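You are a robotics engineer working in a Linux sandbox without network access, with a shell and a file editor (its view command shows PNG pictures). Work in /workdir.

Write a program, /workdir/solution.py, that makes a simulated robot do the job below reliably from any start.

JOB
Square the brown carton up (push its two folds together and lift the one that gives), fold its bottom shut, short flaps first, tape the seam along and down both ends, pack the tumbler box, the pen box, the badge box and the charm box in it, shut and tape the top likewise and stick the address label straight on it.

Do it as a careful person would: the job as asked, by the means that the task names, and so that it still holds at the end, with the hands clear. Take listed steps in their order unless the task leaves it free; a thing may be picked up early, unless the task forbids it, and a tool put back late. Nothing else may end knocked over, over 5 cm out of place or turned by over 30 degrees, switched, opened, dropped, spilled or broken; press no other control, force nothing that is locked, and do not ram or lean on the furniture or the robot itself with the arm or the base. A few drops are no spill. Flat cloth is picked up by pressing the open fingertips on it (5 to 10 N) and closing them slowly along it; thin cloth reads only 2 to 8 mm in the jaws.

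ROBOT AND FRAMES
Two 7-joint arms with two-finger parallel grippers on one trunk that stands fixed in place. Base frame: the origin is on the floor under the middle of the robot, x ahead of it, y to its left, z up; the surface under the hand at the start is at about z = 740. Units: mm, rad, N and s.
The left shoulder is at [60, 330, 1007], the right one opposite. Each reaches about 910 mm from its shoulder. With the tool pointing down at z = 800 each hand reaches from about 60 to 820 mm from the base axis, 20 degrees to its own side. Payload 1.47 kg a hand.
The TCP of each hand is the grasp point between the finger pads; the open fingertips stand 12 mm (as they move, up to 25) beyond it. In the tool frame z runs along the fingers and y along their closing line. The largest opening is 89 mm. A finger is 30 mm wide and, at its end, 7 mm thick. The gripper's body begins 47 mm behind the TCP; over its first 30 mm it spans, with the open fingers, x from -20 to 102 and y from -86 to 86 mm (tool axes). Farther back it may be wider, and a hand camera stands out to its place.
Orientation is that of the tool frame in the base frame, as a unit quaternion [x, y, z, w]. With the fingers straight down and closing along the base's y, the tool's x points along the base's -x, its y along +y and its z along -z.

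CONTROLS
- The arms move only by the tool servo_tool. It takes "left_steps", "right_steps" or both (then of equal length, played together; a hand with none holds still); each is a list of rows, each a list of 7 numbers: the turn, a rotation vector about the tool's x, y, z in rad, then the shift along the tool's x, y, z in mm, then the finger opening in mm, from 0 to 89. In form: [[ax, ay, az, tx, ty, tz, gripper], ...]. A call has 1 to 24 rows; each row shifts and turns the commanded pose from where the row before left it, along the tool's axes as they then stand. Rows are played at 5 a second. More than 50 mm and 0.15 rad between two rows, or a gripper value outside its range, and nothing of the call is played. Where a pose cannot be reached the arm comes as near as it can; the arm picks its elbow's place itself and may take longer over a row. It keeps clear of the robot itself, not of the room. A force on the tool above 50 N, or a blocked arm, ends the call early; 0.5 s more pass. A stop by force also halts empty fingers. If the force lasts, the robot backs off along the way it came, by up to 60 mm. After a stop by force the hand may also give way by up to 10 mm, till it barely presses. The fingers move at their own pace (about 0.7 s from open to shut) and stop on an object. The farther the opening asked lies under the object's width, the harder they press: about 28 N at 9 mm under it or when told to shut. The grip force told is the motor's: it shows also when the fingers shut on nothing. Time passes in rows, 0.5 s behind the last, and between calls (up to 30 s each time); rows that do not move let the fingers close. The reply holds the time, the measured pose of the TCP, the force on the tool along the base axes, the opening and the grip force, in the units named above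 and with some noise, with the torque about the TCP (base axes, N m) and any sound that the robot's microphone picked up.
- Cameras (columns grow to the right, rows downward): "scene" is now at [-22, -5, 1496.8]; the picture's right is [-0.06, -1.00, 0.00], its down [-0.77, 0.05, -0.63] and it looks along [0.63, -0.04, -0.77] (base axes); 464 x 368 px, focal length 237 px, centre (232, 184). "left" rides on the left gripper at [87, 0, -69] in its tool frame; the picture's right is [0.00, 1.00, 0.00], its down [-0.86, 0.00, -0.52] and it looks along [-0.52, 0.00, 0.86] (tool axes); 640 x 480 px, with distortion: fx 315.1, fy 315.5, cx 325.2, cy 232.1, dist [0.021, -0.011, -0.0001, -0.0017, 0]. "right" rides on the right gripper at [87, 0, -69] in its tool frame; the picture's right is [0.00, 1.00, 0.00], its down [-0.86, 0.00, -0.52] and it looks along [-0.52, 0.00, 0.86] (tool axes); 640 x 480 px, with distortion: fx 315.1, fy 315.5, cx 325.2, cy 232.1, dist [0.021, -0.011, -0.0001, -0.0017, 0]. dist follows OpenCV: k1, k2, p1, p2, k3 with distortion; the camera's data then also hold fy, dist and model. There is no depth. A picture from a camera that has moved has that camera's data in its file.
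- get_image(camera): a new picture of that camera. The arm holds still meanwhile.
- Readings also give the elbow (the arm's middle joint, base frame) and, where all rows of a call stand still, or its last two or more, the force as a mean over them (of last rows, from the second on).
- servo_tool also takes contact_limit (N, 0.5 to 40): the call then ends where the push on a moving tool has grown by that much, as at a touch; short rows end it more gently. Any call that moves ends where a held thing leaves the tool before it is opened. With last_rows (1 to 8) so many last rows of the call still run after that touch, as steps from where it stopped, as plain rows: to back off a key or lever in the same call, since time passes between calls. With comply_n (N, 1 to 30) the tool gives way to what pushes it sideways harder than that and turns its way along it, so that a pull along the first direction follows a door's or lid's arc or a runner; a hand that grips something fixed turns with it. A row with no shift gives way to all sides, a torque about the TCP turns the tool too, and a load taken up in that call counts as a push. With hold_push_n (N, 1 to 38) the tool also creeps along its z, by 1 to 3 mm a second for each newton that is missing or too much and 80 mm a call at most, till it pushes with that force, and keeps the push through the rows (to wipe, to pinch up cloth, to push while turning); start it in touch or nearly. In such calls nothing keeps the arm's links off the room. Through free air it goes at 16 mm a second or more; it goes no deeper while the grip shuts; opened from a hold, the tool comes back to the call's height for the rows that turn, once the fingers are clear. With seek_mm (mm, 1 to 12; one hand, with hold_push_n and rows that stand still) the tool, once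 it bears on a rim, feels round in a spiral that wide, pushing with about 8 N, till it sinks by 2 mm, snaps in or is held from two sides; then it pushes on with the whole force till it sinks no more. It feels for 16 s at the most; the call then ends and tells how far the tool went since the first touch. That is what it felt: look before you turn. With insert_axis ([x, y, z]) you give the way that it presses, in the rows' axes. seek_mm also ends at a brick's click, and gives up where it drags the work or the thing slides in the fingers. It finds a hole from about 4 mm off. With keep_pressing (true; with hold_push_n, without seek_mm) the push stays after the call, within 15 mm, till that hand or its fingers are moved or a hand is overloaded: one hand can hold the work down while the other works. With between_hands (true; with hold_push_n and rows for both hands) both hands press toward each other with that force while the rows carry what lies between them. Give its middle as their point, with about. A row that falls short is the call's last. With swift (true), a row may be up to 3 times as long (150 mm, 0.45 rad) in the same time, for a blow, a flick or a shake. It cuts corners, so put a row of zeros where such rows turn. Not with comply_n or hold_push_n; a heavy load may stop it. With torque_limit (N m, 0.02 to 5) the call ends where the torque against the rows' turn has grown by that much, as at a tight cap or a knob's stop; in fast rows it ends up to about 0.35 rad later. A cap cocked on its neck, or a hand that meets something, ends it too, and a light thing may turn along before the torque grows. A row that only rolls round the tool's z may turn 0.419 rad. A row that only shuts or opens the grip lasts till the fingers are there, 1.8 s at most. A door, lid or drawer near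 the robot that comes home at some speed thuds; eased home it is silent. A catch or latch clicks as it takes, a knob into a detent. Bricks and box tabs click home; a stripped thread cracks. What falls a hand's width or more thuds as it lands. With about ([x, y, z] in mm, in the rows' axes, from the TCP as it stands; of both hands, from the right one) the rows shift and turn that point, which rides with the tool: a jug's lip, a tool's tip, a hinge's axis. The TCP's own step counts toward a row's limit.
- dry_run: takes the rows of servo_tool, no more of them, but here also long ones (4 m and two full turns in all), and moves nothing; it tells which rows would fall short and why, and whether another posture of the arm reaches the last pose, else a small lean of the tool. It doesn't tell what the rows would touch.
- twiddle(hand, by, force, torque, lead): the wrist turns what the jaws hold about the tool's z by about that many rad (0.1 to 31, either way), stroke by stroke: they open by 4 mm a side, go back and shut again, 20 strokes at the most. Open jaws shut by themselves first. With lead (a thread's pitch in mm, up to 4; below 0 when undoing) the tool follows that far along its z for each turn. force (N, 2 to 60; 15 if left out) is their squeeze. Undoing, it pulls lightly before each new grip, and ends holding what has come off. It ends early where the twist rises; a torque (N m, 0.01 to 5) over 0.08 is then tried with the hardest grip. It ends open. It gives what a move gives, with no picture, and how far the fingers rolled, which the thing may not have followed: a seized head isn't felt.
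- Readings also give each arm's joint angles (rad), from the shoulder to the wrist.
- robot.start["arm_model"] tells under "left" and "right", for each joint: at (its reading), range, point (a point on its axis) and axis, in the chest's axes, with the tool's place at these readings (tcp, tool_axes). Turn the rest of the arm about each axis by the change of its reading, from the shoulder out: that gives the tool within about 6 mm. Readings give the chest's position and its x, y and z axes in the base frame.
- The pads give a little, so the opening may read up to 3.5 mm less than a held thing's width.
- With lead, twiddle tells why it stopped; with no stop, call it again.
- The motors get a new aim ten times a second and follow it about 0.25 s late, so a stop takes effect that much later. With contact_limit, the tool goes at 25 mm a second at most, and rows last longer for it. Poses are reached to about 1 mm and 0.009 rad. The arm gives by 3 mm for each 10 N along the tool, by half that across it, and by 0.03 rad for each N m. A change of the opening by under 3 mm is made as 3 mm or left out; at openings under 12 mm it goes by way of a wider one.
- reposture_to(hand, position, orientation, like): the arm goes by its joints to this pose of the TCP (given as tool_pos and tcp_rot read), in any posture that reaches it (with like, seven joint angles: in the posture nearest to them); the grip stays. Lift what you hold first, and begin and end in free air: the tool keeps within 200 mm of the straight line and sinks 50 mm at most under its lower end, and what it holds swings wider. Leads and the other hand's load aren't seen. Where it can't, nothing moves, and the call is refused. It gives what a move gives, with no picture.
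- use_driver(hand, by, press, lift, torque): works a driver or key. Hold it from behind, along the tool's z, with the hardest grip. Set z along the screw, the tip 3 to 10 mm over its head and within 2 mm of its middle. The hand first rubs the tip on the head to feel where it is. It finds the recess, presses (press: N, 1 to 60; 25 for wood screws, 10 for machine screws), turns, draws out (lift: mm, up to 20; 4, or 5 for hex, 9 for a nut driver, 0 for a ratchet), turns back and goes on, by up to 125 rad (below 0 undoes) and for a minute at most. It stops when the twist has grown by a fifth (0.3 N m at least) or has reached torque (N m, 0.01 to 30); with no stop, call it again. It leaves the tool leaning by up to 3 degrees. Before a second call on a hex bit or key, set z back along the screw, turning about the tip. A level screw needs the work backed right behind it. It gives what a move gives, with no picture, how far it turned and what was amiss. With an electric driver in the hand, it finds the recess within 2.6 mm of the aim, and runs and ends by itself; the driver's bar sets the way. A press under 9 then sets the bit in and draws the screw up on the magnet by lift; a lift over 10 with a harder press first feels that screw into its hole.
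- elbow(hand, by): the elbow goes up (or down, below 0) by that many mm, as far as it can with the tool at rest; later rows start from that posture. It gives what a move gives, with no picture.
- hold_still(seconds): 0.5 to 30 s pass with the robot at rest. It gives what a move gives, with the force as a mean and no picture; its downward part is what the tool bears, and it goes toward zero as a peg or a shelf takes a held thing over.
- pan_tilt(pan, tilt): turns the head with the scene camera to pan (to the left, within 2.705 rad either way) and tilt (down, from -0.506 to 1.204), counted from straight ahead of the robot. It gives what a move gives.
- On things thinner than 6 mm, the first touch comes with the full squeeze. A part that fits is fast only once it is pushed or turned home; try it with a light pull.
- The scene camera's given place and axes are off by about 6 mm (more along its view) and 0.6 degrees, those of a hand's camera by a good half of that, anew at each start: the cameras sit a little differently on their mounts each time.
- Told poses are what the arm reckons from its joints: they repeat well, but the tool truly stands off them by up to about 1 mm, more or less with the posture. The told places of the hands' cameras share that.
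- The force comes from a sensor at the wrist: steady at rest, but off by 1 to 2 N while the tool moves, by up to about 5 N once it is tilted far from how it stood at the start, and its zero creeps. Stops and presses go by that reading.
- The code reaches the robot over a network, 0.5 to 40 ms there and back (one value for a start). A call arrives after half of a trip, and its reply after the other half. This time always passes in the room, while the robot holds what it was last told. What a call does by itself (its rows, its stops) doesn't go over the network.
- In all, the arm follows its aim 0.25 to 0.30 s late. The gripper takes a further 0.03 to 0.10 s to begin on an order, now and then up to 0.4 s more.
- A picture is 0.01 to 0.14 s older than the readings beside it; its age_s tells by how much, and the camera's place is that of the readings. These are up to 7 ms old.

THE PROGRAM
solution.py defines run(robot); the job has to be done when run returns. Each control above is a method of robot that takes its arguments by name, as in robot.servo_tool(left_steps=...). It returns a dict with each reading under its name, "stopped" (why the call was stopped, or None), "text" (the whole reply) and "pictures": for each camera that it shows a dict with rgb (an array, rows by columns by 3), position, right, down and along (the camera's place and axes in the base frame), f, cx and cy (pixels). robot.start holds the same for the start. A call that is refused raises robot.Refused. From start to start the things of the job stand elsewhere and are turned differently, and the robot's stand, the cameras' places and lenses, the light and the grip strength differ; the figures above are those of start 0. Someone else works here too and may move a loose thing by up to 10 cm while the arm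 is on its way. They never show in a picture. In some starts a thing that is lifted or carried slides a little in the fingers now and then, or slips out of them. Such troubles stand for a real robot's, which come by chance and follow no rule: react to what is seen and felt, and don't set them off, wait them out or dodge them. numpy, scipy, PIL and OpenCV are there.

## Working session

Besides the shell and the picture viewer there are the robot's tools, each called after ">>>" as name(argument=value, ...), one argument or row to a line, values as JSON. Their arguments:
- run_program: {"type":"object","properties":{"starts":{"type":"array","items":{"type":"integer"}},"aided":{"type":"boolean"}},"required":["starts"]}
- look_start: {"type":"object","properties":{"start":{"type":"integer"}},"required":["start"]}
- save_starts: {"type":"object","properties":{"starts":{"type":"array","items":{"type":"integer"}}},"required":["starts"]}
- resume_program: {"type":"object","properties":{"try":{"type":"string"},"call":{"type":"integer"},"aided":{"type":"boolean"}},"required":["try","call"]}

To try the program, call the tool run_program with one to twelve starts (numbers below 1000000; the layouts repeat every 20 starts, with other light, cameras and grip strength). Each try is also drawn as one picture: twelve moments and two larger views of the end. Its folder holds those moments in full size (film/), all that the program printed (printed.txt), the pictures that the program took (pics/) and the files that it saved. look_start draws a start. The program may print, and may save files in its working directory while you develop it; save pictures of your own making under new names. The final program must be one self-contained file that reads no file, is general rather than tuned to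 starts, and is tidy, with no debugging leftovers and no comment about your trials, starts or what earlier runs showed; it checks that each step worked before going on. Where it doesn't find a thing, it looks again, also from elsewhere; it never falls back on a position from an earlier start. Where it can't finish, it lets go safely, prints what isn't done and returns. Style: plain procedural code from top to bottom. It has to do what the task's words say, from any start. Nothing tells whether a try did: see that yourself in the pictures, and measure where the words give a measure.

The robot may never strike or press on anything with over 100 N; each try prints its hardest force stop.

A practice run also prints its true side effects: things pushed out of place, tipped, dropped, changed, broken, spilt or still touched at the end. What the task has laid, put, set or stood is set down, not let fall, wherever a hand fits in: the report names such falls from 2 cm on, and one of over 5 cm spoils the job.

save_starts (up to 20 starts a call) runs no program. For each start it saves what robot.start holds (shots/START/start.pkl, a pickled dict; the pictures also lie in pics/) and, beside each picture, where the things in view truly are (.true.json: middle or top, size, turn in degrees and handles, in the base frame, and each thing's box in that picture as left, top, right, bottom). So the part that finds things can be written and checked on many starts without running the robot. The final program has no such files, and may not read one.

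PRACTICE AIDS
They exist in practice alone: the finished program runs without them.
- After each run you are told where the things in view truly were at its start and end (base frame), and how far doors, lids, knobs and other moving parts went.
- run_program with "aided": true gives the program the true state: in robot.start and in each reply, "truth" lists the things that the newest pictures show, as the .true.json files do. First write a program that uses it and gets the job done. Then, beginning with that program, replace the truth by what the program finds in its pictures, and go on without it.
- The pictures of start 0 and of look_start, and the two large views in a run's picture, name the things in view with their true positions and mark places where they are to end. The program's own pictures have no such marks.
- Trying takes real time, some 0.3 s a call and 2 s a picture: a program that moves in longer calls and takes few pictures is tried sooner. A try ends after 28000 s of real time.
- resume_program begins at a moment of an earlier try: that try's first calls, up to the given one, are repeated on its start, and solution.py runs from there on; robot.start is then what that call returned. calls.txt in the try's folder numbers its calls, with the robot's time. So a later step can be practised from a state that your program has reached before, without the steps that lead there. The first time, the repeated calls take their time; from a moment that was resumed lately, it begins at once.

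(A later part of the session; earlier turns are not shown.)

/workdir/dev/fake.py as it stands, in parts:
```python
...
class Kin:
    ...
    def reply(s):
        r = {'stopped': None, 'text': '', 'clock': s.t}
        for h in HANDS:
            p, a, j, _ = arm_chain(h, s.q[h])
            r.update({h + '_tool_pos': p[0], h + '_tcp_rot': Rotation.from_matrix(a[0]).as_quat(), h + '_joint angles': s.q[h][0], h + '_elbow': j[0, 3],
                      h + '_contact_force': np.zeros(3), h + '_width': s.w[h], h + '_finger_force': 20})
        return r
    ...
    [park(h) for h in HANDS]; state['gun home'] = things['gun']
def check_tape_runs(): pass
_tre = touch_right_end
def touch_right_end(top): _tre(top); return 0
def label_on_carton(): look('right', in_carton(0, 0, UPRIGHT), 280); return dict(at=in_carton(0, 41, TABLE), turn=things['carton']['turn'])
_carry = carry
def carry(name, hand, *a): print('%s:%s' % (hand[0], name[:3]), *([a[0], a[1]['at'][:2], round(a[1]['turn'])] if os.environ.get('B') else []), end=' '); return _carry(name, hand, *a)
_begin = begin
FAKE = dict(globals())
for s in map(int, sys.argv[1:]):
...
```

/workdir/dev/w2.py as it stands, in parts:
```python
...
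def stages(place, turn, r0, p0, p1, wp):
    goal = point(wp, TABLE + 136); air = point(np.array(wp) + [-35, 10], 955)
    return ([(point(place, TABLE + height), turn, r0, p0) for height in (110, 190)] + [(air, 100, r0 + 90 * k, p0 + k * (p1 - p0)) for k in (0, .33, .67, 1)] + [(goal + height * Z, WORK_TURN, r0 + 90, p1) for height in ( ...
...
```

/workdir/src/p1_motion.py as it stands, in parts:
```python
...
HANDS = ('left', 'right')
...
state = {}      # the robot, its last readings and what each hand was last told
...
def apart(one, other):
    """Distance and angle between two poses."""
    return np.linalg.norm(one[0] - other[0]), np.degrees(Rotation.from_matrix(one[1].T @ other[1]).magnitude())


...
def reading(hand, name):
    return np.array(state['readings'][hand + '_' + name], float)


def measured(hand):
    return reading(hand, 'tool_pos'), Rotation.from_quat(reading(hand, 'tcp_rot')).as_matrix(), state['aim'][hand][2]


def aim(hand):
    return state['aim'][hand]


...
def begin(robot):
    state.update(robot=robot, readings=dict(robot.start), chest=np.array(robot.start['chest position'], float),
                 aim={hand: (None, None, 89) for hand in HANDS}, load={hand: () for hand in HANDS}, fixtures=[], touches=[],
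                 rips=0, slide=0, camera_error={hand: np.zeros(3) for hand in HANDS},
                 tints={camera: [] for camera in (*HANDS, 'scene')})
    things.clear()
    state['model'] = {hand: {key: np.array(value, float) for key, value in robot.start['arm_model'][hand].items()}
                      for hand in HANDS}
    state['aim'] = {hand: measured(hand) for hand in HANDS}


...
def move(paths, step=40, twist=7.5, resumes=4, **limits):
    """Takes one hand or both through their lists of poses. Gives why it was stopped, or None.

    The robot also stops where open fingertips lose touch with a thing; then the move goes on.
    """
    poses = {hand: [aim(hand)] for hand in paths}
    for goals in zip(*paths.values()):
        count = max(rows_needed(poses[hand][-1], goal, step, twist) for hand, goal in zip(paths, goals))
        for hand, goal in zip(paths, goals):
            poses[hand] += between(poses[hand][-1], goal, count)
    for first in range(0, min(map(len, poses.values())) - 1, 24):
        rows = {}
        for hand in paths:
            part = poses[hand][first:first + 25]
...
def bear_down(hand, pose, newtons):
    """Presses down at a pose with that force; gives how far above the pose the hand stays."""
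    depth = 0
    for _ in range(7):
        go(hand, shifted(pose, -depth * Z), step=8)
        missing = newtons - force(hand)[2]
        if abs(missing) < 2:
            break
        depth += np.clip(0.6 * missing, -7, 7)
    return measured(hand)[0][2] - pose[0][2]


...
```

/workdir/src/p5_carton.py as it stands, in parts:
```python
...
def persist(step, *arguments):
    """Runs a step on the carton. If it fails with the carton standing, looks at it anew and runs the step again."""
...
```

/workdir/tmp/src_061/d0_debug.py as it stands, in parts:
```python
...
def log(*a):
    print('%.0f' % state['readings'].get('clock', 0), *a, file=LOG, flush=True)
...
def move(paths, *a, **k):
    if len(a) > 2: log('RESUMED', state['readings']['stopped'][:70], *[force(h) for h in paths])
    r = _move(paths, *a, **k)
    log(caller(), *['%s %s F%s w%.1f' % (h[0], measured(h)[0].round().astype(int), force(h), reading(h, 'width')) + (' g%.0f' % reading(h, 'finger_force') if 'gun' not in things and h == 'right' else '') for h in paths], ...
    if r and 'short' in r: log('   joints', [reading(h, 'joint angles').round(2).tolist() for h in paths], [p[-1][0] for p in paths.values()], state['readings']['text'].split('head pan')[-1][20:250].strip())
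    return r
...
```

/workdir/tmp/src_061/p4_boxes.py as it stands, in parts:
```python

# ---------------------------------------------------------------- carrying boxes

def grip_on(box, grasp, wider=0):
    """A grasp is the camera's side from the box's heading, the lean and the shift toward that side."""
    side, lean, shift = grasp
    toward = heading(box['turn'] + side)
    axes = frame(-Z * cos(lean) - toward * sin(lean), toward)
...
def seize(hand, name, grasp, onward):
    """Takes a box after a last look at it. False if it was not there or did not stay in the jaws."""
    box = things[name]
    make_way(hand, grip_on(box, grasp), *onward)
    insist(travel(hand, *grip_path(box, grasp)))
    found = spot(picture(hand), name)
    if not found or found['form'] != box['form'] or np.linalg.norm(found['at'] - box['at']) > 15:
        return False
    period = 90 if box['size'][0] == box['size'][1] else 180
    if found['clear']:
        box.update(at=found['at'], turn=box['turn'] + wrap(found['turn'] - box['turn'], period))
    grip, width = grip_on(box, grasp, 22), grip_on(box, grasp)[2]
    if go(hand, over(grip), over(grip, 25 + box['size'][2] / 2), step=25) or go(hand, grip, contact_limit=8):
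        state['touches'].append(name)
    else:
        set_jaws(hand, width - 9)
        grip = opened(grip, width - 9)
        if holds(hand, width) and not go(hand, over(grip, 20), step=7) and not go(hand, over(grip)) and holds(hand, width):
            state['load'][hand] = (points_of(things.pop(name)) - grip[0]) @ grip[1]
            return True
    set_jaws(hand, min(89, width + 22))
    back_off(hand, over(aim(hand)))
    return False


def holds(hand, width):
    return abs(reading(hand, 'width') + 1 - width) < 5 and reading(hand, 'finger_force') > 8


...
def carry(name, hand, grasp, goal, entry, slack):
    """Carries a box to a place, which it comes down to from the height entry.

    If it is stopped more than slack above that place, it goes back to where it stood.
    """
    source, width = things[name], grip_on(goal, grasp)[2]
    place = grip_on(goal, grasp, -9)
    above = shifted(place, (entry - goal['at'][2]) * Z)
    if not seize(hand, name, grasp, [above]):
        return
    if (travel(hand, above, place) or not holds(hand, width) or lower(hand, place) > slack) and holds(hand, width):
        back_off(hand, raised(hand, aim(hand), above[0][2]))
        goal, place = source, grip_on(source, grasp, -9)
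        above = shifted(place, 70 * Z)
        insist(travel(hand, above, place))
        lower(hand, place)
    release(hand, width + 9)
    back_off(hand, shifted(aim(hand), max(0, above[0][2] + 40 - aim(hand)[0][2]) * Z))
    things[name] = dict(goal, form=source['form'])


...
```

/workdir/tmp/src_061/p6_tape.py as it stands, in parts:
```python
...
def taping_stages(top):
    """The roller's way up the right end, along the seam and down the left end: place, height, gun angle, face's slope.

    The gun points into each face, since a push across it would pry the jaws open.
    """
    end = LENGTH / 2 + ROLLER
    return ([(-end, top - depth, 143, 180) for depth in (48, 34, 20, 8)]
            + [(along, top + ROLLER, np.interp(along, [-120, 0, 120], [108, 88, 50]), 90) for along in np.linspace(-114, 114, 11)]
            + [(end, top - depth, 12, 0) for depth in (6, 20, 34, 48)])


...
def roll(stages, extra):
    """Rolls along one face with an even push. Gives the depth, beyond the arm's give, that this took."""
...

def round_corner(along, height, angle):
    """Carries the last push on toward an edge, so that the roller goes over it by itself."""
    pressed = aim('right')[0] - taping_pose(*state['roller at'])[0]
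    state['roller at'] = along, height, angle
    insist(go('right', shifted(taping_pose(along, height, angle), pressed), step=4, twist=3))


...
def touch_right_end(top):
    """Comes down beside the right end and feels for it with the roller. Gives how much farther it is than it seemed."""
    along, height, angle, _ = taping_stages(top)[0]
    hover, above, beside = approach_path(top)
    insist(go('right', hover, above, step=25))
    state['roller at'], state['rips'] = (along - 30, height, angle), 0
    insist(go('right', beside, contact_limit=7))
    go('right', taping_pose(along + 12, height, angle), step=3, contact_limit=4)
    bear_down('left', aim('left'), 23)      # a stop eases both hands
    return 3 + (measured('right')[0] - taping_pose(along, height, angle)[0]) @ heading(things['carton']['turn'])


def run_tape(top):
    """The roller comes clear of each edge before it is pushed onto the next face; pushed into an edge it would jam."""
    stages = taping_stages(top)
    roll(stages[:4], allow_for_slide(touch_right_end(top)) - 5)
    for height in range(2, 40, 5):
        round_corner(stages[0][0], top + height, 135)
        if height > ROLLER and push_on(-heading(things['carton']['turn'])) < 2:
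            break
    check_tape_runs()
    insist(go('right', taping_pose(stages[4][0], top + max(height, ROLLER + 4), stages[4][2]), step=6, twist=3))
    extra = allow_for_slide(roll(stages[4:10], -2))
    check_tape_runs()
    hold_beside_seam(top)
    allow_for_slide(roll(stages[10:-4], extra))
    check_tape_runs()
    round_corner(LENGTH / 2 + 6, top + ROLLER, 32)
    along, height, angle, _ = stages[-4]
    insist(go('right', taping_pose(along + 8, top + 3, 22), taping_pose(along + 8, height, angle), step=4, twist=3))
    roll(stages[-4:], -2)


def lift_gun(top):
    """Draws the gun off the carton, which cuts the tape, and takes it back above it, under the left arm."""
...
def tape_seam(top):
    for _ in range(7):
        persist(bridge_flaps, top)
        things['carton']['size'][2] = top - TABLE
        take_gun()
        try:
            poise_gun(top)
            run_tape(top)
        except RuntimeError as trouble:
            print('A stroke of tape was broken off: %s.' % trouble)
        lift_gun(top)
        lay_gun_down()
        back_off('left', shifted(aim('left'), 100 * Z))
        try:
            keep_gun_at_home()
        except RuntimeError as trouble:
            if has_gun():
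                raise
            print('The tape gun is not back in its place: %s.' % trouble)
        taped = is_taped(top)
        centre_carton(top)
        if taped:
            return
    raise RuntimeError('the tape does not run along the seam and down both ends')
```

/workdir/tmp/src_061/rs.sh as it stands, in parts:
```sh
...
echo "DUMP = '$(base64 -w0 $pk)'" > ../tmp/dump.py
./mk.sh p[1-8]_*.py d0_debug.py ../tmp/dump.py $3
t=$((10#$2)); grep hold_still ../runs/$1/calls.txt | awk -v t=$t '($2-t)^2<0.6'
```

>>> resume_program(
  try="061_start141",
  call=334,
  aided=true,
)

```text
start 141: the program crashed; ended at 951 s after 147 calls; force stops 0; side effects: oc tumbler broken; picture: runs/063_start141/film.png
truly, at the start (base frame, mm): tumbler box middle [748.0, 216.0, 768.0], turned 11.0 degrees; brown carton inside top [487.0, -218.0, 828.0], turned -64.0 degrees; pen box middle [584.0, 7.0, 752.0], turned -172.0 degrees; badge box middle [719.0, -64.0, 755.0], turned 0.0 degrees; charm box middle [506.0, 130.0, 752.0], turned 2.0 degrees; address label middle [731.0, 95.0, 830.0], turned -93.0 degrees; brown carton left bottom flap middle [431.0, -206.0, 749.0], turned to 0.0 degrees (shut 90.0, open 0.0); brown carton front bottom flap middle [442.0, -240.0, 742.0], turned to 0.0 degrees (shut 90.0, open 0.0); brown carton left wall middle [512.0, -167.0, 749.0], turned to 2.0 degrees (shut 90.0, open 0.0); brown carton back bottom flap middle [516.0, -393.0, 752.0], turned to 0.0 degrees (shut 90.0, open 0.0); brown carton left top flap middle [593.0, -129.0, 749.0], turned to 0.0 degrees (shut 90.0, open 0.0); brown carton front top flap middle [612.0, -159.0, 742.0], turned to 0.0 degrees (shut 90.0, open 0.0); brown carton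 back wall middle [600.0, -352.0, 752.0], turned to 178.0 degrees (shut 90.0, open 0.0)
truly, at the end (base frame, mm): brown carton middle [573.0, -169.0, 792.0], turned -60.0 degrees; tumbler box middle [438.0, 187.0, 768.0], turned 61.0 degrees; pen box middle [494.0, 30.0, 752.0], turned 180.0 degrees; badge box middle [719.0, -64.0, 755.0], turned 0.0 degrees; charm box middle [506.0, 130.0, 752.0], turned 2.0 degrees; address label middle [731.0, 95.0, 830.0], turned -93.0 degrees; brown carton right top flap middle [557.0, -318.0, 882.0], turned to 1.2 degrees (shut 90.0, open 0.0); blue tape gun middle [613.0, -548.0, 769.0], turned 13.0 degrees; brown carton back top flap middle [423.0, -256.0, 886.0], turned to 1.4 degrees (shut 90.0, open 0.0); brown carton right wall middle [558.0, -319.0, 792.0], turned to 89.4 degrees (shut 90.0, open 0.0); brown carton left top flap middle [437.0, -107.0, 882.0], turned to 0.0 degrees (shut 90.0, open 0.0); brown carton back wall middle [422.0, -257.0, 792.0], turned to 90.6 degrees (shut 90.0, open 0.0); brown carton right bottom flap middle [536.0, -282.0, 746.0], turned to 89.9 degrees (shut 90.0, open 0.0); brown carton left wall middle [437.0, -107.0, 792.0], turned to 89.4 degrees (shut 90.0, open 0.0); label block middle [731.0, 95.0, 785.0], turned -93.0 degrees; brown carton back bottom flap middle [460.0, -235.0, 742.0], turned to 90.2 degrees (shut 90.0, open 0.0)
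truly, parts that move: brown carton left bottom flap turns from 90 (shut) to 0 (open) degrees: 0 at the start, 0 to 104.4 on the way, 89.9 at the end; brown carton front bottom flap turns from 90 (shut) to 0 (open) degrees: 0 at the start, -0.1 to 90.3 on the way, 90.2 at the end; brown carton left wall turns from 90 (shut) to 0 (open) degrees: 2 at the start, 2 to 130.9 on the way, 89.4 at the end; brown carton back bottom flap turns from 90 (shut) to 0 (open) degrees: 0 at the start, 0 to 90.3 on the way, 90.2 at the end; brown carton left top flap turns from 90 (shut) to 0 (open) degrees: 0 at the start, 0 to 0 on the way, 0 at the end; brown carton front top flap turns from 90 (shut) to 0 (open) degrees: 0 at the start, -1 to 1.6 on the way, -0.7 at the end; brown carton back wall turns from 90 (shut) to 0 (open) degrees: 178 at the start, 49.1 to 178 on the way, 90.6 at the end; brown carton back top flap turns from 90 (shut) to 0 (open) degrees: 0 at the start, -0.1 to 2.9 on the way, 1.4 at the end
(0, -15, 55) 2 shut w55.5 g7.2 [-0.2  0.1  0.3] 
   wait w55.5 g7.4 [-0.6 -0.3  0.3] 
   lift w55.2 g7.1 [-0.6 -0.1 -1.8] 
   high w55.2 g6.1 [-0.2  0.  -1.9] 
   down w55.2 g6.2 [-0.3 -0.5 -1.6] 
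(0, 0, 0) 2 shut w55.5 g6.9 [-0.2  0.   1.1] 
   wait w55.5 g6.9 [-0.2 -0.4  0.9] 
   lift w55.5 g6.9 [ 0.1  0.  -1.8] 
   high w55.5 g7.4 [ 0.   0.2 -1.6] 
   down w55.5 g6.5 [-0.2  0.  -1.6] 
(0, 0, 0) 5 shut w54.8 g17.0 [-0.4 -0.1  1.6] 
   wait w54.8 g16.8 [-0.4  0.   0.8] 
   lift w54.8 g17.0 [ 0.1  0.  -1.9] 
   high w54.8 g17.1 [-0.1  0.2 -1.8] 
   down w54.8 g17.2 [ 0.1  0.  -1.7] 
(0, 0, 0) 9 shut w52.5 g22.5 [-0.7  0.2  1.8] 
   wait w52.5 g22.0 [-0.9  0.6  1.8] 
   lift w52.5 g22.0 [-0.1  0.  -1.6] 
   high w52.5 g21.6 [ 0.2 -0.1 -2. ] 
   down w52.5 g22.4 [ 0.   0.2 -0.6] 
(0, 0, 55) 2 shut w53.5 g0.0 [0.1 0.  0.2] 
   wait w53.5 g0.1 [0.  0.1 0.3] 
   lift w53.5 g0.0 [ 0.   0.1 -0.2] 
   high w53.5 g0.1 [ 0.   0.1 -0.1] 
   down w53.5 g0.1 [ 0.  -0.1  0.1] 
(0, 0, 55) 5 shut w52.8 g7.0 [0.1 0.  0.3] 
   wait w52.8 g7.5 [-0.2  0.   0.3] 
   lift w52.8 g8.0 [ 0.   0.3 -1.7] 
   high w52.8 g7.4 [ 0.1  0.  -1.9] 
   down w52.8 g7.7 [ 0.   0.3 -0.3] 
(0, 0, 0) 30 shut w49.5 g27.4 [-1.1  0.1  2.6] : crack
   wait w48.8 g27.7 [-0.3  0.   2.8] 
   lift w48.5 g27.6 [ 0.   0.  -1.8] 
   high w48.0 g27.9 [ 0.2  0.4 -2.1] 
   down w48.0 g28.0 [-0.1  0.1 -1.8] 
Traceback (most recent call last):
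  File "solution.py", line 2083, in run
    test(grasp, under)
    ~~~~^^^^^^^^^^^^^^
  File "solution.py", line 2073, in test
    find(name); box = things[name]; grip = grip_on(box, grasp, 22)
    ~~~~^^^^^^
  File "solution.py", line 735, in find
    raise RuntimeError('the %s was not found' % name)
RuntimeError: the tumbler box was not found
```

```bash
cd /workdir/src; python3 - <<'E'
s=open('p4_boxes.py').read()
s=s.replace("""# ---------------------------------------------------------------- carrying boxes

""","""# ---------------------------------------------------------------- carrying boxes

SQUEEZE = 4     # how far the jaws are told to shut beyond a box's width; more would dent the tumbler box


""")
s=s.replace("width - 9","width - SQUEEZE").replace("grasp, -9)","grasp, -SQUEEZE)").replace("reading(hand, 'finger_force') > 8","reading(hand, 'finger_force') > 4")
open('p4_boxes.py','w').write(s)
E
grep -n "SQUEEZE" p4_boxes.py | cut -c1-120; cd ../runs; grep -B12 -m1 "RAISED roll" 061_start141/log.txt | cut -c1-175; echo; grep -B12 -m1 "RAISED roll" 061_start145/log.txt | cut -c1-175; echo; sed -n '/== touch_right_end/,/RAISED run_tape/p' 061_start159/log.txt | grep -v bear_down | head -24 | cut -c1-75,130-190
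```

```text
5:SQUEEZE = 4     # how far the jaws are told to shut beyond a box's width; more would dent the tumbler box
141:        set_jaws(hand, width - SQUEEZE)
142:        grip = opened(grip, width - SQUEEZE)
173:    place = grip_on(goal, grasp, -SQUEEZE)
179:        goal, place = source, grip_on(source, grasp, -SQUEEZE)
217:        edge, (place, axes, opening) = box['at'] + way * depth / 2, grip_on(box, grasp, -SQUEEZE)
1099 round_corner<run_tape r [356  19 976] F[ 0.3  0.1 -1.9] w22.0 g28 | l [ 519.9 -102.9  870.6] F[-5.5  8.  23.6] T[-2.7  1.4  1.2]  
1104 run_tape<tape_seam r [333  61 910] F[ 0.5 -0.7 -2.4] w22.0 g28 | l [ 520.  -103.   870.6] F[-5.3  7.5 23.3] T[-2.8  1.4  1.1]  
1104 == roll -2
1106 RESUMED stopped in row 3 (left hand): the held thing left the tool; the comman [-0.3 -0.3 -2.6]
1107 roll<run_tape r [338  50 911] F[-1.7  2.3 -2. ] w22.0 g28 | l [ 520.3 -105.   871.1] F[-0.3  1.3  2.6] T[-2.4 -1.2  2.5]  
1107 roll<run_tape r [338  50 911] F[-1.7  2.3 -2. ] w22.0 g28 | l [ 520.3 -105.   871.1] F[-0.3  1.3  2.6] T[-2.4 -1.2  2.5]  
1107 roll<run_tape r [340  46 911] F[-1.5  1.4 -2.2] w22.0 g28 | l [ 519.9 -105.3  871.1] F[-0.6  0.3  2.5] T[-2.1 -1.   2.4]  
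1108 roll<run_tape r [341  44 911] F[-2.7  3.1 -1.9] w22.0 g28 | l [ 519.9 -105.8  871.1] F[-0.3  0.2  2.7] T[-2.2 -0.8  2.2]  
1109 roll<run_tape r [343  41 911] F[-2.4  2.9 -2. ] w22.0 g28 | l [ 519.8 -105.9  871. ] F[-0.6  0.   2.6] T[-2.2 -0.7  2.3]  
1110 roll<run_tape r [345  37 911] F[-1.8  1.8 -2.5] w22.0 g28 | l [ 519.7 -105.9  871. ] F[-1.   0.2  2.7] T[-2.2 -0.9  2.4]  
1111 roll<run_tape r [348  34 897] F[-1.8  2.  -2.3] w22.0 g28 | l [ 519.8 -106.   871. ] F[-0.8 -0.2  2.8] T[-2.2 -0.8  2.4] : rip 
1112 roll<run_tape r [348  32 897] F[-2.7  3.7 -1.7] w22.0 g28 | l [ 519.8 -105.9  871. ] F[-0.6 -0.2  2.7] T[-2.4 -0.8  2.3]  
1112 RAISED roll RuntimeError('the gun or the carton has shifted') 

419 == allow_for_slide -1.9861215697859858
419    -> allow_for_slide -2.0
423 round_corner<run_tape r [ 360   50 1058] F[ 0.7  0.  -2.3] w21.9 g22 | l [523.1 -72.7 954.8] F[-3.7  5.5 23. ] T[-1.3  3.3 -0.5]  
428 run_tape<tape_seam r [338  91 992] F[ 1.6 -0.7 -3.1] w21.9 g22 | l [523.1 -72.7 954.8] F[-3.3  4.6 22.9] T[-1.2  3.4 -0.8]  
428 == roll -2
429 roll<run_tape r [342  81 992] F[-0.7  3.3 -3. ] w21.9 g22 | l [523.9 -74.2 954.7] F[-1.3  2.1 21.8] T[-2.   2.5  0.7] : rip 
430 RESUMED stopped in row 1 (left hand): the held thing left the tool; the comman [ 1.   0.  -3.5]
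431 roll<run_tape r [344  76 994] F[ 0.6  1.2 -3.6] w21.9 g21 | l [524.  -75.8 955.5] F[ 0.9 -1.   2.4] T[-1.1  0.6  0.1]  
431 roll<run_tape r [344  76 994] F[ 0.6  1.2 -3.6] w21.9 g21 | l [524.  -75.8 955.5] F[ 0.9 -1.   2.4] T[-1.1  0.6  0.1]  
432 roll<run_tape r [348  71 993] F[ 1.7 -0.9 -3.6] w21.9 g22 | l [524.2 -75.5 955.3] F[ 0.9 -0.9  2.5] T[-0.9  0.6  0.1]  
433 roll<run_tape r [350  67 994] F[-0.1  1.2 -3.5] w21.9 g22 | l [524.2 -75.6 955.4] F[ 1.2 -1.3  2.4] T[-0.8  0.5  0.1]  
434 roll<run_tape r [352  62 994] F[-0.3  2.  -3.3] w21.9 g22 | l [523.8 -76.  955.5] F[ 0.7 -1.8  2.7] T[-1.   0.6  0.2]  
434 RAISED roll RuntimeError('the gun or the carton has shifted') 

302 == touch_right_end 928.5
304 touch_right_end<run_tape r [ 693 -483 1065] F[-0.7  0.5 -3.7] w22.1 g27
309 touch_right_end<run_tape r [ 692 -484  966] F[-0.7 -0.1 -4.1] w22.1 g260.2 -1.6]  
312 touch_right_end<run_tape r [ 679 -462  967] F[ 0.2 -1.2 -4.2] w22.1 g271.1 -1. ]  STOP stopped in row 12 (right hand): the force on 
314    -> touch_right_end -2.4
314 == allow_for_slide -2.3622448414927977
314    -> allow_for_slide -2.4
314 == roll -7.362244841492798
315 roll<run_tape r [ 679 -462  968] F[ 3.1 -6.9 -3.4] w22.1 g27 | l [ 491.
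316 roll<run_tape r [ 679 -462  967] F[ 3.3 -7.2 -3.5] w22.1 g27 | l [ 491.
317 roll<run_tape r [ 678 -460  980] F[ 2.7 -7.4 -5. ] w22.1 g27 | l [ 491.
318 roll<run_tape r [ 678 -460  980] F[ 2.8 -7.5 -4.9] w22.1 g27 | l [ 491.
319 roll<run_tape r [ 678 -460  994] F[ 4.3 -8.4 -5.3] w22.4 g27 | l [ 491.
320 roll<run_tape r [ 678 -460 1006] F[ 4.1 -8.5 -5.3] w22.4 g27 | l [ 491.
320    -> roll -3.2
323 round_corner<run_tape r [ 671 -447 1039] F[ 3.3 -7.1 -5.3] w22.4 g27 |  -0.1]  
324 round_corner<run_tape r [ 670 -443 1046] F[ 0.9 -3.5 -1.3] w22.1 g27 |  -0.4]  
325 round_corner<run_tape r [ 670 -440 1049] F[-1.1 -0.1 -4.1] w22.1 g26 |  -0.3]  
325 RAISED run_tape RuntimeError('no tape comes off the roll') 
416 == touch_right_end 928.5
418 touch_right_end<run_tape r [ 697 -485 1064] F[-0.5  0.7 -4. ] w22.1 g26
423 touch_right_end<run_tape r [ 695 -486  966] F[-0.8  0.3 -3.8] w22.1 g260.3 -0.7]  
426 touch_right_end<run_tape r [ 684 -466  966] F[-0.6 -0.7 -3.8] w22.1 g272.2 -2.1] : rip STOP stopped in row 12 (right hand): the forc
427 RESUMED stopped in row 1 (left hand): the held thing left the tool; the
```

```bash
cd /workdir/runs; for d in 061_*; do echo -n "$d: "; grep -E -- "-> (touch_right_end|roll|is_taped)|snap" $d/log.txt | awk '/-> touch/{printf " | T%s", $4; next} /-> roll/{printf " %s", $4; next} /is_taped/{printf " %s", $4; next} /lift_gun/{printf " cut"; next} {printf " SNAP"}'; echo; done
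```

```text
061_start141:  | T-1.2 -2.0 SNAP SNAP -1.1 -4.5 0.7 cut False | T-2.9 -5.2 -1.5 -3.2 6.0 cut True | T-0.5 -1.2 -1.2 -3.3 cut True
061_start143:  | T-3.5 -3.6 -0.6 -3.2 8.5 cut True | T-0.7 -0.3 -0.5 -2.7 3.0 cut True
061_start145:  | T-0.7 -0.4 0.5 -2.0 cut False | T-0.3 0.4 0.0 -3.3 7.9 cut True | T0.2 0.4 1.7 -0.9 SNAP 6.9 cut True
061_start146:  | T-0.7 -2.4 -0.2 -3.2 8.0 cut True
061_start147:  | T-3.4 -2.9 -3.2 -3.7 11.3 cut True | T-1.9 -0.5 -1.7 -3.5 SNAP 9.3 cut True
061_start149:  | T-2.7 -3.4 -0.7 -2.4 7.2 cut True | T-2.6 -3.8 0.3 -2.2 SNAP 5.9 cut True
061_start151:  | T-2.1 -3.8 -0.9 -3.4 6.7 cut True | T0.7 0.4 0.8 -1.9 SNAP 0.9 cut True
061_start152:  | T0.9 -2.2 -1.1 -4.3 4.4 cut True | T1.3 0.7 -0.1 -2.1 SNAP 2.9 cut True
061_start154:  | T-1.9 -2.8 0.4 -3.3 8.6 cut True | T-1.5 -2.1 0.3 -1.2 7.9 cut True
061_start157:  | T-3.1 -3.8 0.4 -1.6 8.0 cut True | T-1.6 SNAP SNAP -2.2 -1.9 -3.7 SNAP 3.9 cut True
061_start158:  | T-2.0 -4.0 -2.3 -3.5 10.1 cut True | T-0.9 0.1 0.4 -2.0 SNAP 7.9 cut True
061_start159:  | T-2.4 -3.2 False | T-1.8 -1.5 -0.8 -3.8 9.4 cut True
```

```bash
cd /workdir/runs; for d in 061_start147 061_start151 061_start157; do echo $d; grep -B3 -A2 snap $d/log.txt | grep -v lift_gun | grep -B3 -A2 snap | sed 's/| l.*T\[[^]]*\]//' | cut -c1-110; done | head -60;  for d in 046_* 050_* 058*; do n=$(grep snap $d/log.txt | grep -v lift_gun | awk '{print $2, $6}' | tr '\n' ' '); [ -n "$n" ] && echo "$d $n"; done
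```

```text
061_start147
899 roll<run_tape r [349  34 911] F[-4.6  7.5 -1.7] w22.4 g25   
900 roll<run_tape r [350  33 897] F[-5.1  8.1 -1.5] w22.4 g25  : rip 
901 roll<run_tape r [350  33 883] F[-5.1  7.2 -1.7] w22.4 g25   
902 roll<run_tape r [350  33 868] F[-5.3  7.8 -1.4] w22.4 g25  : rip, snap, rip 
902    -> roll 9.3
909 == lay_gun_down
061_start151
915 roll<run_tape r [317  36 911] F[-3.5  6.4 -2.7] w21.9 g28   
916 roll<run_tape r [317  36 897] F[-3.5  7.3 -2.7] w21.9 g28  : rip 
917 roll<run_tape r [317  35 883] F[-4.   7.9 -2.9] w21.9 g28   
918 roll<run_tape r [318  36 869] F[-3.7  7.6 -2.8] w21.9 g28  : rip, snap, rip 
918    -> roll 0.9
925 == lay_gun_down
061_start157
856    -> allow_for_slide -1.6
856 == roll -6.564080536494939
857 roll<run_tape r [ 646 -498  885] F[ 4.8 -5.6 -3.7] w22.0 g28   
858 roll<run_tape r [ 645 -498  884] F[ 5.6 -7.5 -3.7] w22.0 g28  : snap, rip 
859 roll<run_tape r [ 644 -497  898] F[ 5.5 -5.8 -5.6] w22.0 g28  : snap, rip 
860 roll<run_tape r [ 644 -497  898] F[ 5.4 -6.6 -5.2] w22.3 g28   
861 roll<run_tape r [ 644 -497  912] F[ 6.  -7.5 -5.3] w22.3 g28  : rip 
--
912 roll<run_tape r [333  30 910] F[-3.8  8.3 -4.8] w22.0 g28   
914 roll<run_tape r [333  30 897] F[-4.2  8.9 -4.4] w22.0 g28  : rip 
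915 roll<run_tape r [334  30 883] F[-4.2  8.8 -4.7] w22.0 g28  : rip 
916 roll<run_tape r [333  29 868] F[-4.2  8.9 -4.8] w22.0 g28  : snap, rip 
916    -> roll 3.9
922 == lay_gun_down
046_start100 roll<run_tape 868] 
046_start101 roll<run_tape -479 roll<run_tape -477 roll<run_tape 870] 
046_start104 roll<run_tape -507 roll<run_tape -506 roll<run_tape 868] 
046_start106 roll<run_tape 870] 
046_start107 roll<run_tape 868] 
046_start108 roll<run_tape 869] 
046_start111 roll<run_tape 868] 
046_start112 roll<run_tape -499 roll<run_tape -496 roll<run_tape 868] 
050_start102 roll<run_tape -504 roll<run_tape 869] 
050_start115 roll<run_tape 869] 
050_start116 roll<run_tape -503 roll<run_tape -502 roll<run_tape 869] 
050_start118 run_tape<tape_seam -489 run_tape<tape_seam -356 
058_start122 roll<run_tape 869] 
058_start128 roll<run_tape -297 
058_start130 roll<run_tape 869] 
```

```bash
cd /workdir/dev; cat g11.py; grep -n -A14 "== is_taped 845" ../runs/061_start151/log.txt | cut -c1-100; ls ../runs/061_start151/v*.png | tail -8
```

```text
# rectified views of both carton ends after each taping
exec(open('off.py').read())
import re
rows=[]
for d in sys.argv[1:]:
    d='../runs/'+d; load(0); L=open(d+'/log.txt').read(); row=[]
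    for m in re.finditer(r'== is_taped (\S+)\n(?:.*\n)*?.*SPOT v(\d+) carton \[\s*(\S+)\s+(\S+)\s*\] (\S+) form 0 clear.*\n(?:.*\n)*?.*-> is_taped (\w+)',L):
        if m[6]!='True': continue
        top=float(m[1]); things['carton']=block((float(m[3]),float(m[4])),120+wrap(float(m[5])-120,180),(1,1,1))
        for k,side in ((1,-1),(2,1)):
            p=d+'/v%02d.png'%(int(m[2])+k); c=shot(p); v=view_of(p,c['camera'])
            g=np.array([[in_carton(side*LENGTH/2,a,top-dd) for a in np.arange(-45,45,0.5)] for dd in np.arange(-10,115,0.5)])
            im=cv2.cvtColor(cv2.merge([v['hue'],v['saturation'],v['value']]),cv2.COLOR_HSV2BGR)
            o=np.dstack([sample(v,im[...,i],g) for i in range(3)]); o=np.clip(o/np.percentile(o,95)*230,0,255).astype(np.uint8)
            for dd in range(0,101,10): o[(dd+10)*2,:(16 if dd%50==0 else 7)]=255
            row.append(o)
    rows.append(np.hstack(row+[np.zeros_like(row[0])]*(4-len(row))))
if len(rows)%2: rows.append(rows[0]*0)
cv2.imwrite('../tmp/m.png',np.vstack([np.hstack(rows[i:i+2]) for i in range(0,len(rows),2)]))
527:950 == is_taped 845.5
528-958 travel<park l [ 330  459 1020] F[-0.9  0.1 -0.5] w29.7  
529-960 travel<look r [ 426 -241 1055] F[ 0.3 -0.1  0.2] w88.8  
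530-960 SPOT v36 carton [ 473.1 -231.7] 119.4 form 0 clear true [ 473.  -232.5  792. ] 119.0 kbf=90 
531-960 == tape_share
532-960    -> tape_share 1.0
533-963 travel<look r [ 520 -489  881] F[ 1.5 -0.7 -0.1] w88.8  
534-963 == tape_share
535-963    -> tape_share 1.0
536-967 travel<look l [418  27 883] F[ 0.1  1.5 -2.3] w88.3  
537-967 == tape_share
538-967    -> tape_share 1.0
539-967    -> is_taped True
540-967 == centre_carton 845.5
541-968 == stick_label
../runs/061_start151/v34.png
../runs/061_start151/v35.png
../runs/061_start151/v36.png
../runs/061_start151/v37.png
../runs/061_start151/v38.png
../runs/061_start151/v39.png
../runs/061_start151/v40.png
../runs/061_start151/v41.png
```

```bash
cd /workdir/dev; python3 g11.py 061_start143 061_start147 061_start149 061_start151 061_start152 061_start154 061_start157 061_start158; python3 - <<'E'
import cv2, numpy as np
a=cv2.imread('../tmp/m.png'); b=cv2.imread('../runs/061_start151/v38.png')[60:330,170:480]; c=cv2.imread('../runs/061_start151/v37.png')[60:330,170:480]
cv2.imwrite('../tmp/m2.png', cv2.resize(np.hstack([c,b]),None,fx=2,fy=2,interpolation=cv2.INTER_CUBIC))
E
```

```text
(no output)
```

View /workdir/tmp/m.png

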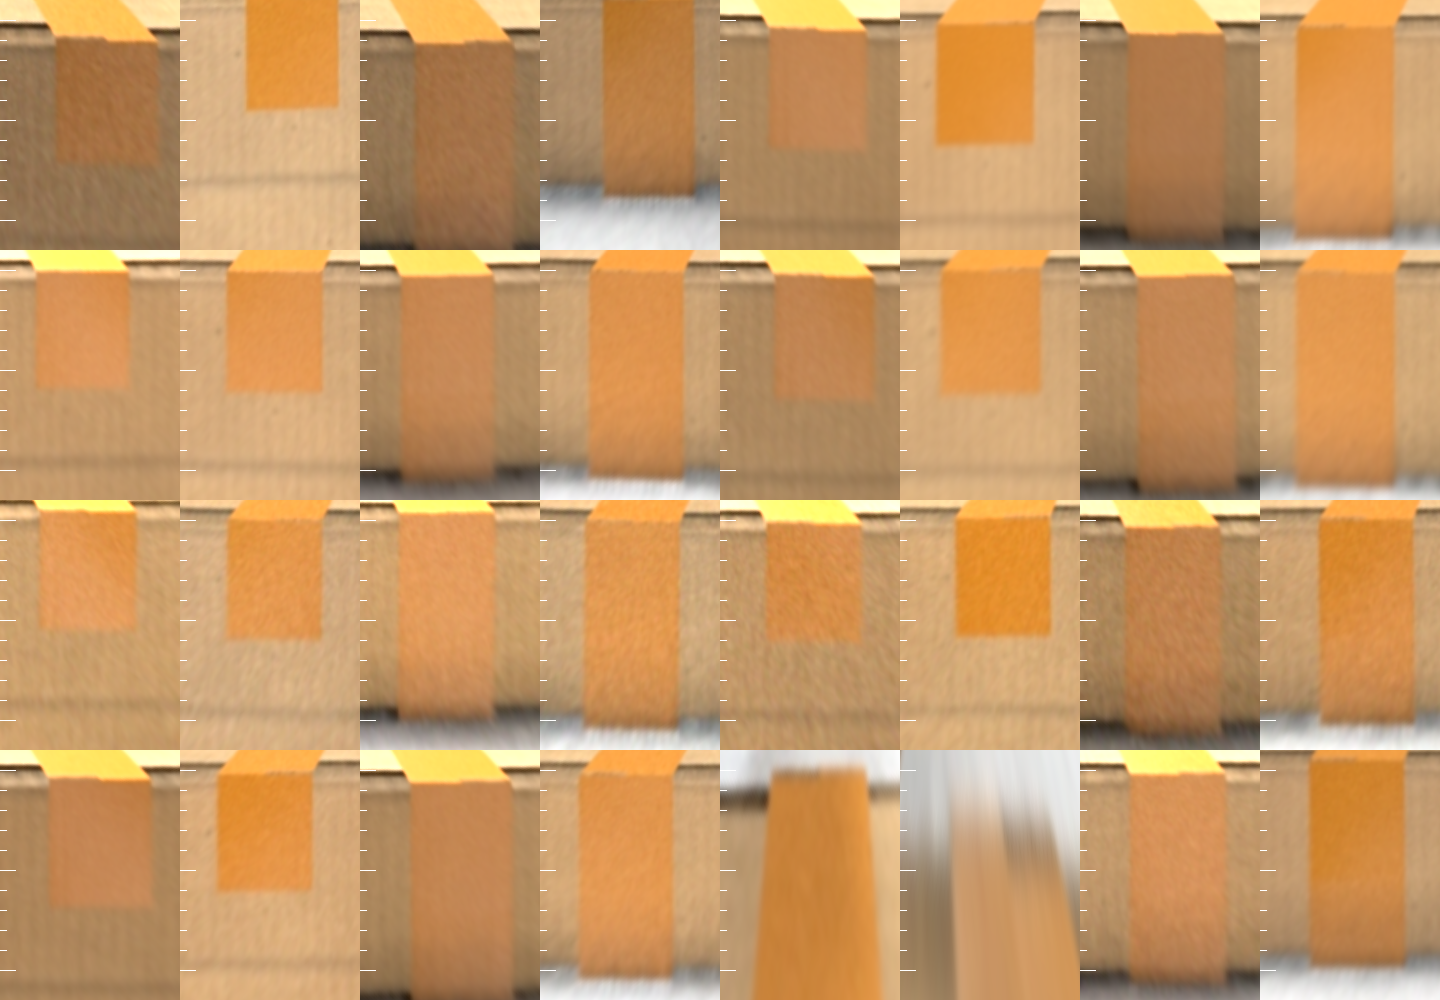

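View /workdir/tmp/m2.png

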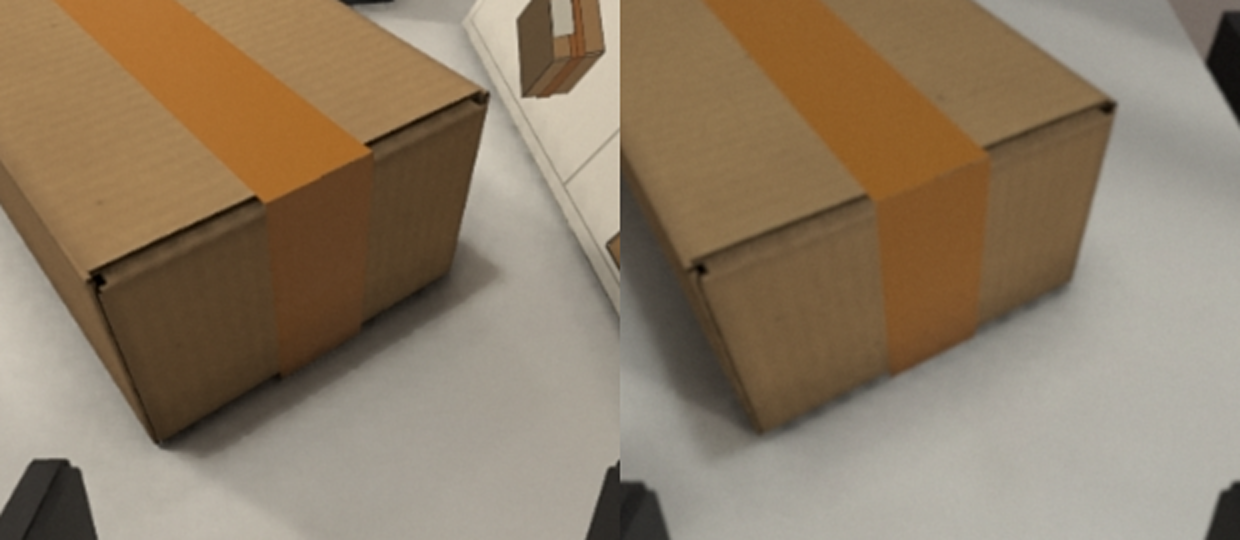

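```bash
cd /workdir/src; python3 - <<'E'
s=open('p1_motion.py').read()
s=s.replace("""    state['rips'] += len(re.findall(r'\\brip\\b', reply['text']))     # the sound of tape coming off its roll
""","""    state['sounds'] += re.findall(r'\\b(rip|snap)\\b', reply['text'])       # of tape coming off its roll, and parting
""")
s=s.replace("rips=0, slide=0","sounds=[], slide=0")
s=s.replace("""    The robot also stops where open fingertips lose touch with a thing; then the move goes on.
""","""    The robot also stops where open fingertips lose touch with a thing; then the move goes on.
    Any stop eases both hands, so one that was holding the work down is made to press again.
""")
s=s.replace("""            state['aim'] = {hand: measured(hand) for hand in HANDS}
            lost = re.search""","""            pressing = {hand: [aim(hand)] for hand in HANDS if hand not in paths and 3 < apart(aim(hand), measured(hand))[0] < 20}
            state['aim'] = {hand: measured(hand) for hand in HANDS}
            if pressing and resumes:
                move(pressing, 5, twist, resumes - 1)
            lost = re.search""")
open('p1_motion.py','w').write(s)
s=open('p6_tape.py').read()
s=s.replace("for depth in (48, 34, 20, 8)]","for depth in (42, 31, 20, 8)]").replace("for depth in (6, 20, 34, 48)]","for depth in (6, 18, 30, 42)]")
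old=s[s.index("def check_tape_runs"):s.index("def round_corner")]
s=s.replace(old,'''def check_tape_runs():
    """The tape does not take under a roller that stands askew."""
    if 'rip' not in state['sounds']:
        raise RuntimeError('no tape comes off the roll')
    state['sounds'] = [sound for sound in state['sounds'] if sound != 'rip']


''')
s=s.replace("state['roller at'], state['rips'] = (along - 30, height, angle), 0","state['roller at'], state['sounds'] = (along - 30, height, angle), []")
s=s.replace("""    bear_down('left', aim('left'), 23)      # a stop eases both hands
""","")
s=s.replace("""    roll(stages[-4:], -2)
""","""    roll(stages[-4:], -2)
    if 'snap' in state['sounds']:
        raise RuntimeError('the tape parted on the way')
""")
s=s.replace("""    for _ in range(7):
        persist(bridge_flaps, top)""","""    \"\"\"A stroke that was broken off is made again; from the third on, how the tape looks decides alone.\"\"\"
    for stroke in range(7):
        persist(bridge_flaps, top)""")
s=s.replace("""            run_tape(top)
        except RuntimeError as trouble:
            print('A stroke of tape was broken off: %s.' % trouble)
""","""            run_tape(top)
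            sound = True
        except RuntimeError as trouble:
            print('A stroke of tape was broken off: %s.' % trouble)
            sound = stroke >= 2
""".replace("sound =","finished ="))
s=s.replace("        if taped:\n","        if taped and finished:\n")
open('p6_tape.py','w').write(s)
s=open('d0_debug.py').read()
s=s.replace("if len(a) > 2: log('RESUMED'","if len(a) > 2: log('RESUMED', list(paths)")
open('d0_debug.py','w').write(s)
E
grep -n "rips\|'sounds'" *.py ../dev/fake.py | cut -c1-150; sed -n '/== touch_right_end/,/== hold_beside/p' ../runs/061_start141/log.txt | head -30 | grep -v bear_down | sed 's/| l.*T\[[^]]*\]//' | cut -c1-110
```

```text
d0_debug.py:61:    d = {k: v for k, v in state.items() if k not in ('robot', 'readings', 'sounds', 'work room', 'fixtures')}
p1_motion.py:239:    state['sounds'] += re.findall(r'\b(rip|snap)\b', reply['text'])       # of tape coming off its roll, and parting
p4_boxes.py:82:        grips = [(hand, grasp) for room, hand, grasp in options if room > 5 and centred == (grasp[2] == 0)]
p4_boxes.py:83:        grips = [(hand, grasp) for hand, grasp in grips[:10] if reachable(hand, grip_path(box, grasp))]
p4_boxes.py:84:        for room, goal, (hand, grasp) in itertools.product(rooms, goals, grips):
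p5_carton.py:102:    grips = [squeeze_pose(hand, *standing_stages(tube_of(carton), carton['turn'])[0], half) for hand in HANDS for half in (115, 150)]
p5_carton.py:103:    return swept(filled_in(erecting_path(carton, 'left')) + filled_in(erecting_path(carton, 'right')) + grips)
p6_tape.py:154:    """Grips the gun by its handle, coming down behind the roll, and lifts it."""
p6_tape.py:276:    if 'rip' not in state['sounds']:
p6_tape.py:278:    state['sounds'] = [sound for sound in state['sounds'] if sound != 'rip']
p6_tape.py:308:    state['roller at'], state['sounds'] = (along - 30, height, angle), []
p6_tape.py:333:    if 'snap' in state['sounds']:
368 == touch_right_end 928.5
370 touch_right_end<run_tape r [ 667 -500 1064] F[ 0.1 -1.6 -4.3] w22.0 g27  
375 touch_right_end<run_tape r [ 666 -500  966] F[ 0.2 -1.8 -4. ] w22.0 g28   
378 touch_right_end<run_tape r [ 653 -479  966] F[ 0.8 -2.9 -4.4] w22.0 g28  : rip STOP stopped in row 12 (rig
381    -> touch_right_end -1.2
381 == allow_for_slide -1.180938746966354
381    -> allow_for_slide -1.2
381 == roll -6.180938746966354
382 roll<run_tape r [ 653 -476  968] F[ 3.9 -8.7 -3.4] w22.0 g27   
383 roll<run_tape r [ 653 -476  968] F[ 4.3 -9.9 -3. ] w22.0 g28   
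384 roll<run_tape r [ 652 -475  980] F[ 4.  -9.1 -4.7] w22.5 g28   
385 roll<run_tape r [ 651 -475  980] F[  5.  -10.2  -4.3] w22.5 g28   
387 roll<run_tape r [ 651 -474  995] F[  5.1 -10.5  -4.8] w22.5 g28   
388 roll<run_tape r [ 651 -474 1006] F[ 4.6 -9.7 -5.3] w22.5 g28   
388    -> roll -2.0
390 round_corner<run_tape r [ 644 -462 1039] F[ 4.6 -9.4 -4.3] w22.5 g28   
391 round_corner<run_tape r [ 644 -458 1046] F[ 2.6 -5.5 -1.3] w22.0 g28   
392 round_corner<run_tape r [ 643 -455 1049] F[ 0.6 -1.5 -3.8] w22.0 g28   
396 run_tape<tape_seam r [ 601 -384 1113] F[ 0.6 -1.5 -3.8] w22.0 g29  : snap, rip 
396 == roll -2
397 roll<run_tape r [ 601 -385 1108] F[ 0.6 -2.6  5.7] w22.0 g28   
399 roll<run_tape r [ 584 -355 1114] F[ 0.9 -1.4  5.1] w22.0 g28   
401 roll<run_tape r [ 567 -325 1119] F[ 0.2 -1.7  5.9] w22.0 g28   
402 roll<run_tape r [ 550 -296 1123] F[ 0.7 -1.3  6.3] w22.0 g27   
```

```bash
cd /workdir/runs; python3 - <<'E'
import glob,re
for d in sorted(glob.glob('061_*')+glob.glob('058_*')):
    L=open(d+'/log.txt').read(); out=[]
    for m in re.finditer(r'== touch_right_end (\S+)\n((?:.*\n)*?).*-> touch_right_end.*\n((?:.*\n)*?)(?=.* run_tape<|.*RAISED)',L):
        f=lambda t:len(re.findall(r'\brip\b',t))
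        out.append('%s:%d+%s'%(m[1][:3],f(m[2]),''.join('r' if ' rip' in l else '.' for l in m[3].split('\n') if '<run_tape' in l)))
    print(d[9:],*out)
E
```

```text
120 928:0+.rrr.r. 845:1+....rr.r.
121 928:1+....rr.r.
122 928:1+....rr.r. 845:0+........ 845:1+....rr.r.
123 928:0+........ 928:1+....rr.r.
124 928:1+...r..r..
125 928:1+...rr.r.
126 928:1+....r..r.r
127 928:1+....r..r..
128 928:0+.. 928:1+.........
129
130 928:1+.r..r.r. 845:1+..r..r.r.
131 928:1+...rr.r.
141 928:1+......... 928:1+....rr.r. 845:1+....rr.r.
143 928:1+...rr.r. 845:1+.....rr.r.
145 928:1+...r.r.r. 928:1+.....r.r.r 845:1+....r..r.r
146 928:1+..r.r.r.
147 928:1+....r.r.r 845:1+.....r.r.r.
149 928:1+.....rr.r. 845:1+....rr.r.
151 928:1+...rr.r. 845:1+....rr.r.
152 928:1+..rr.r. 845:1+....rr.r.
154 928:1+....rr.r. 845:1+..r..r.r.
157 928:1+...rr.r. 845:1+.rr.rr.r.
158 928:1+..rr.r. 845:1+....rr.r.
159 928:0+......... 928:1+....rr.r.
```

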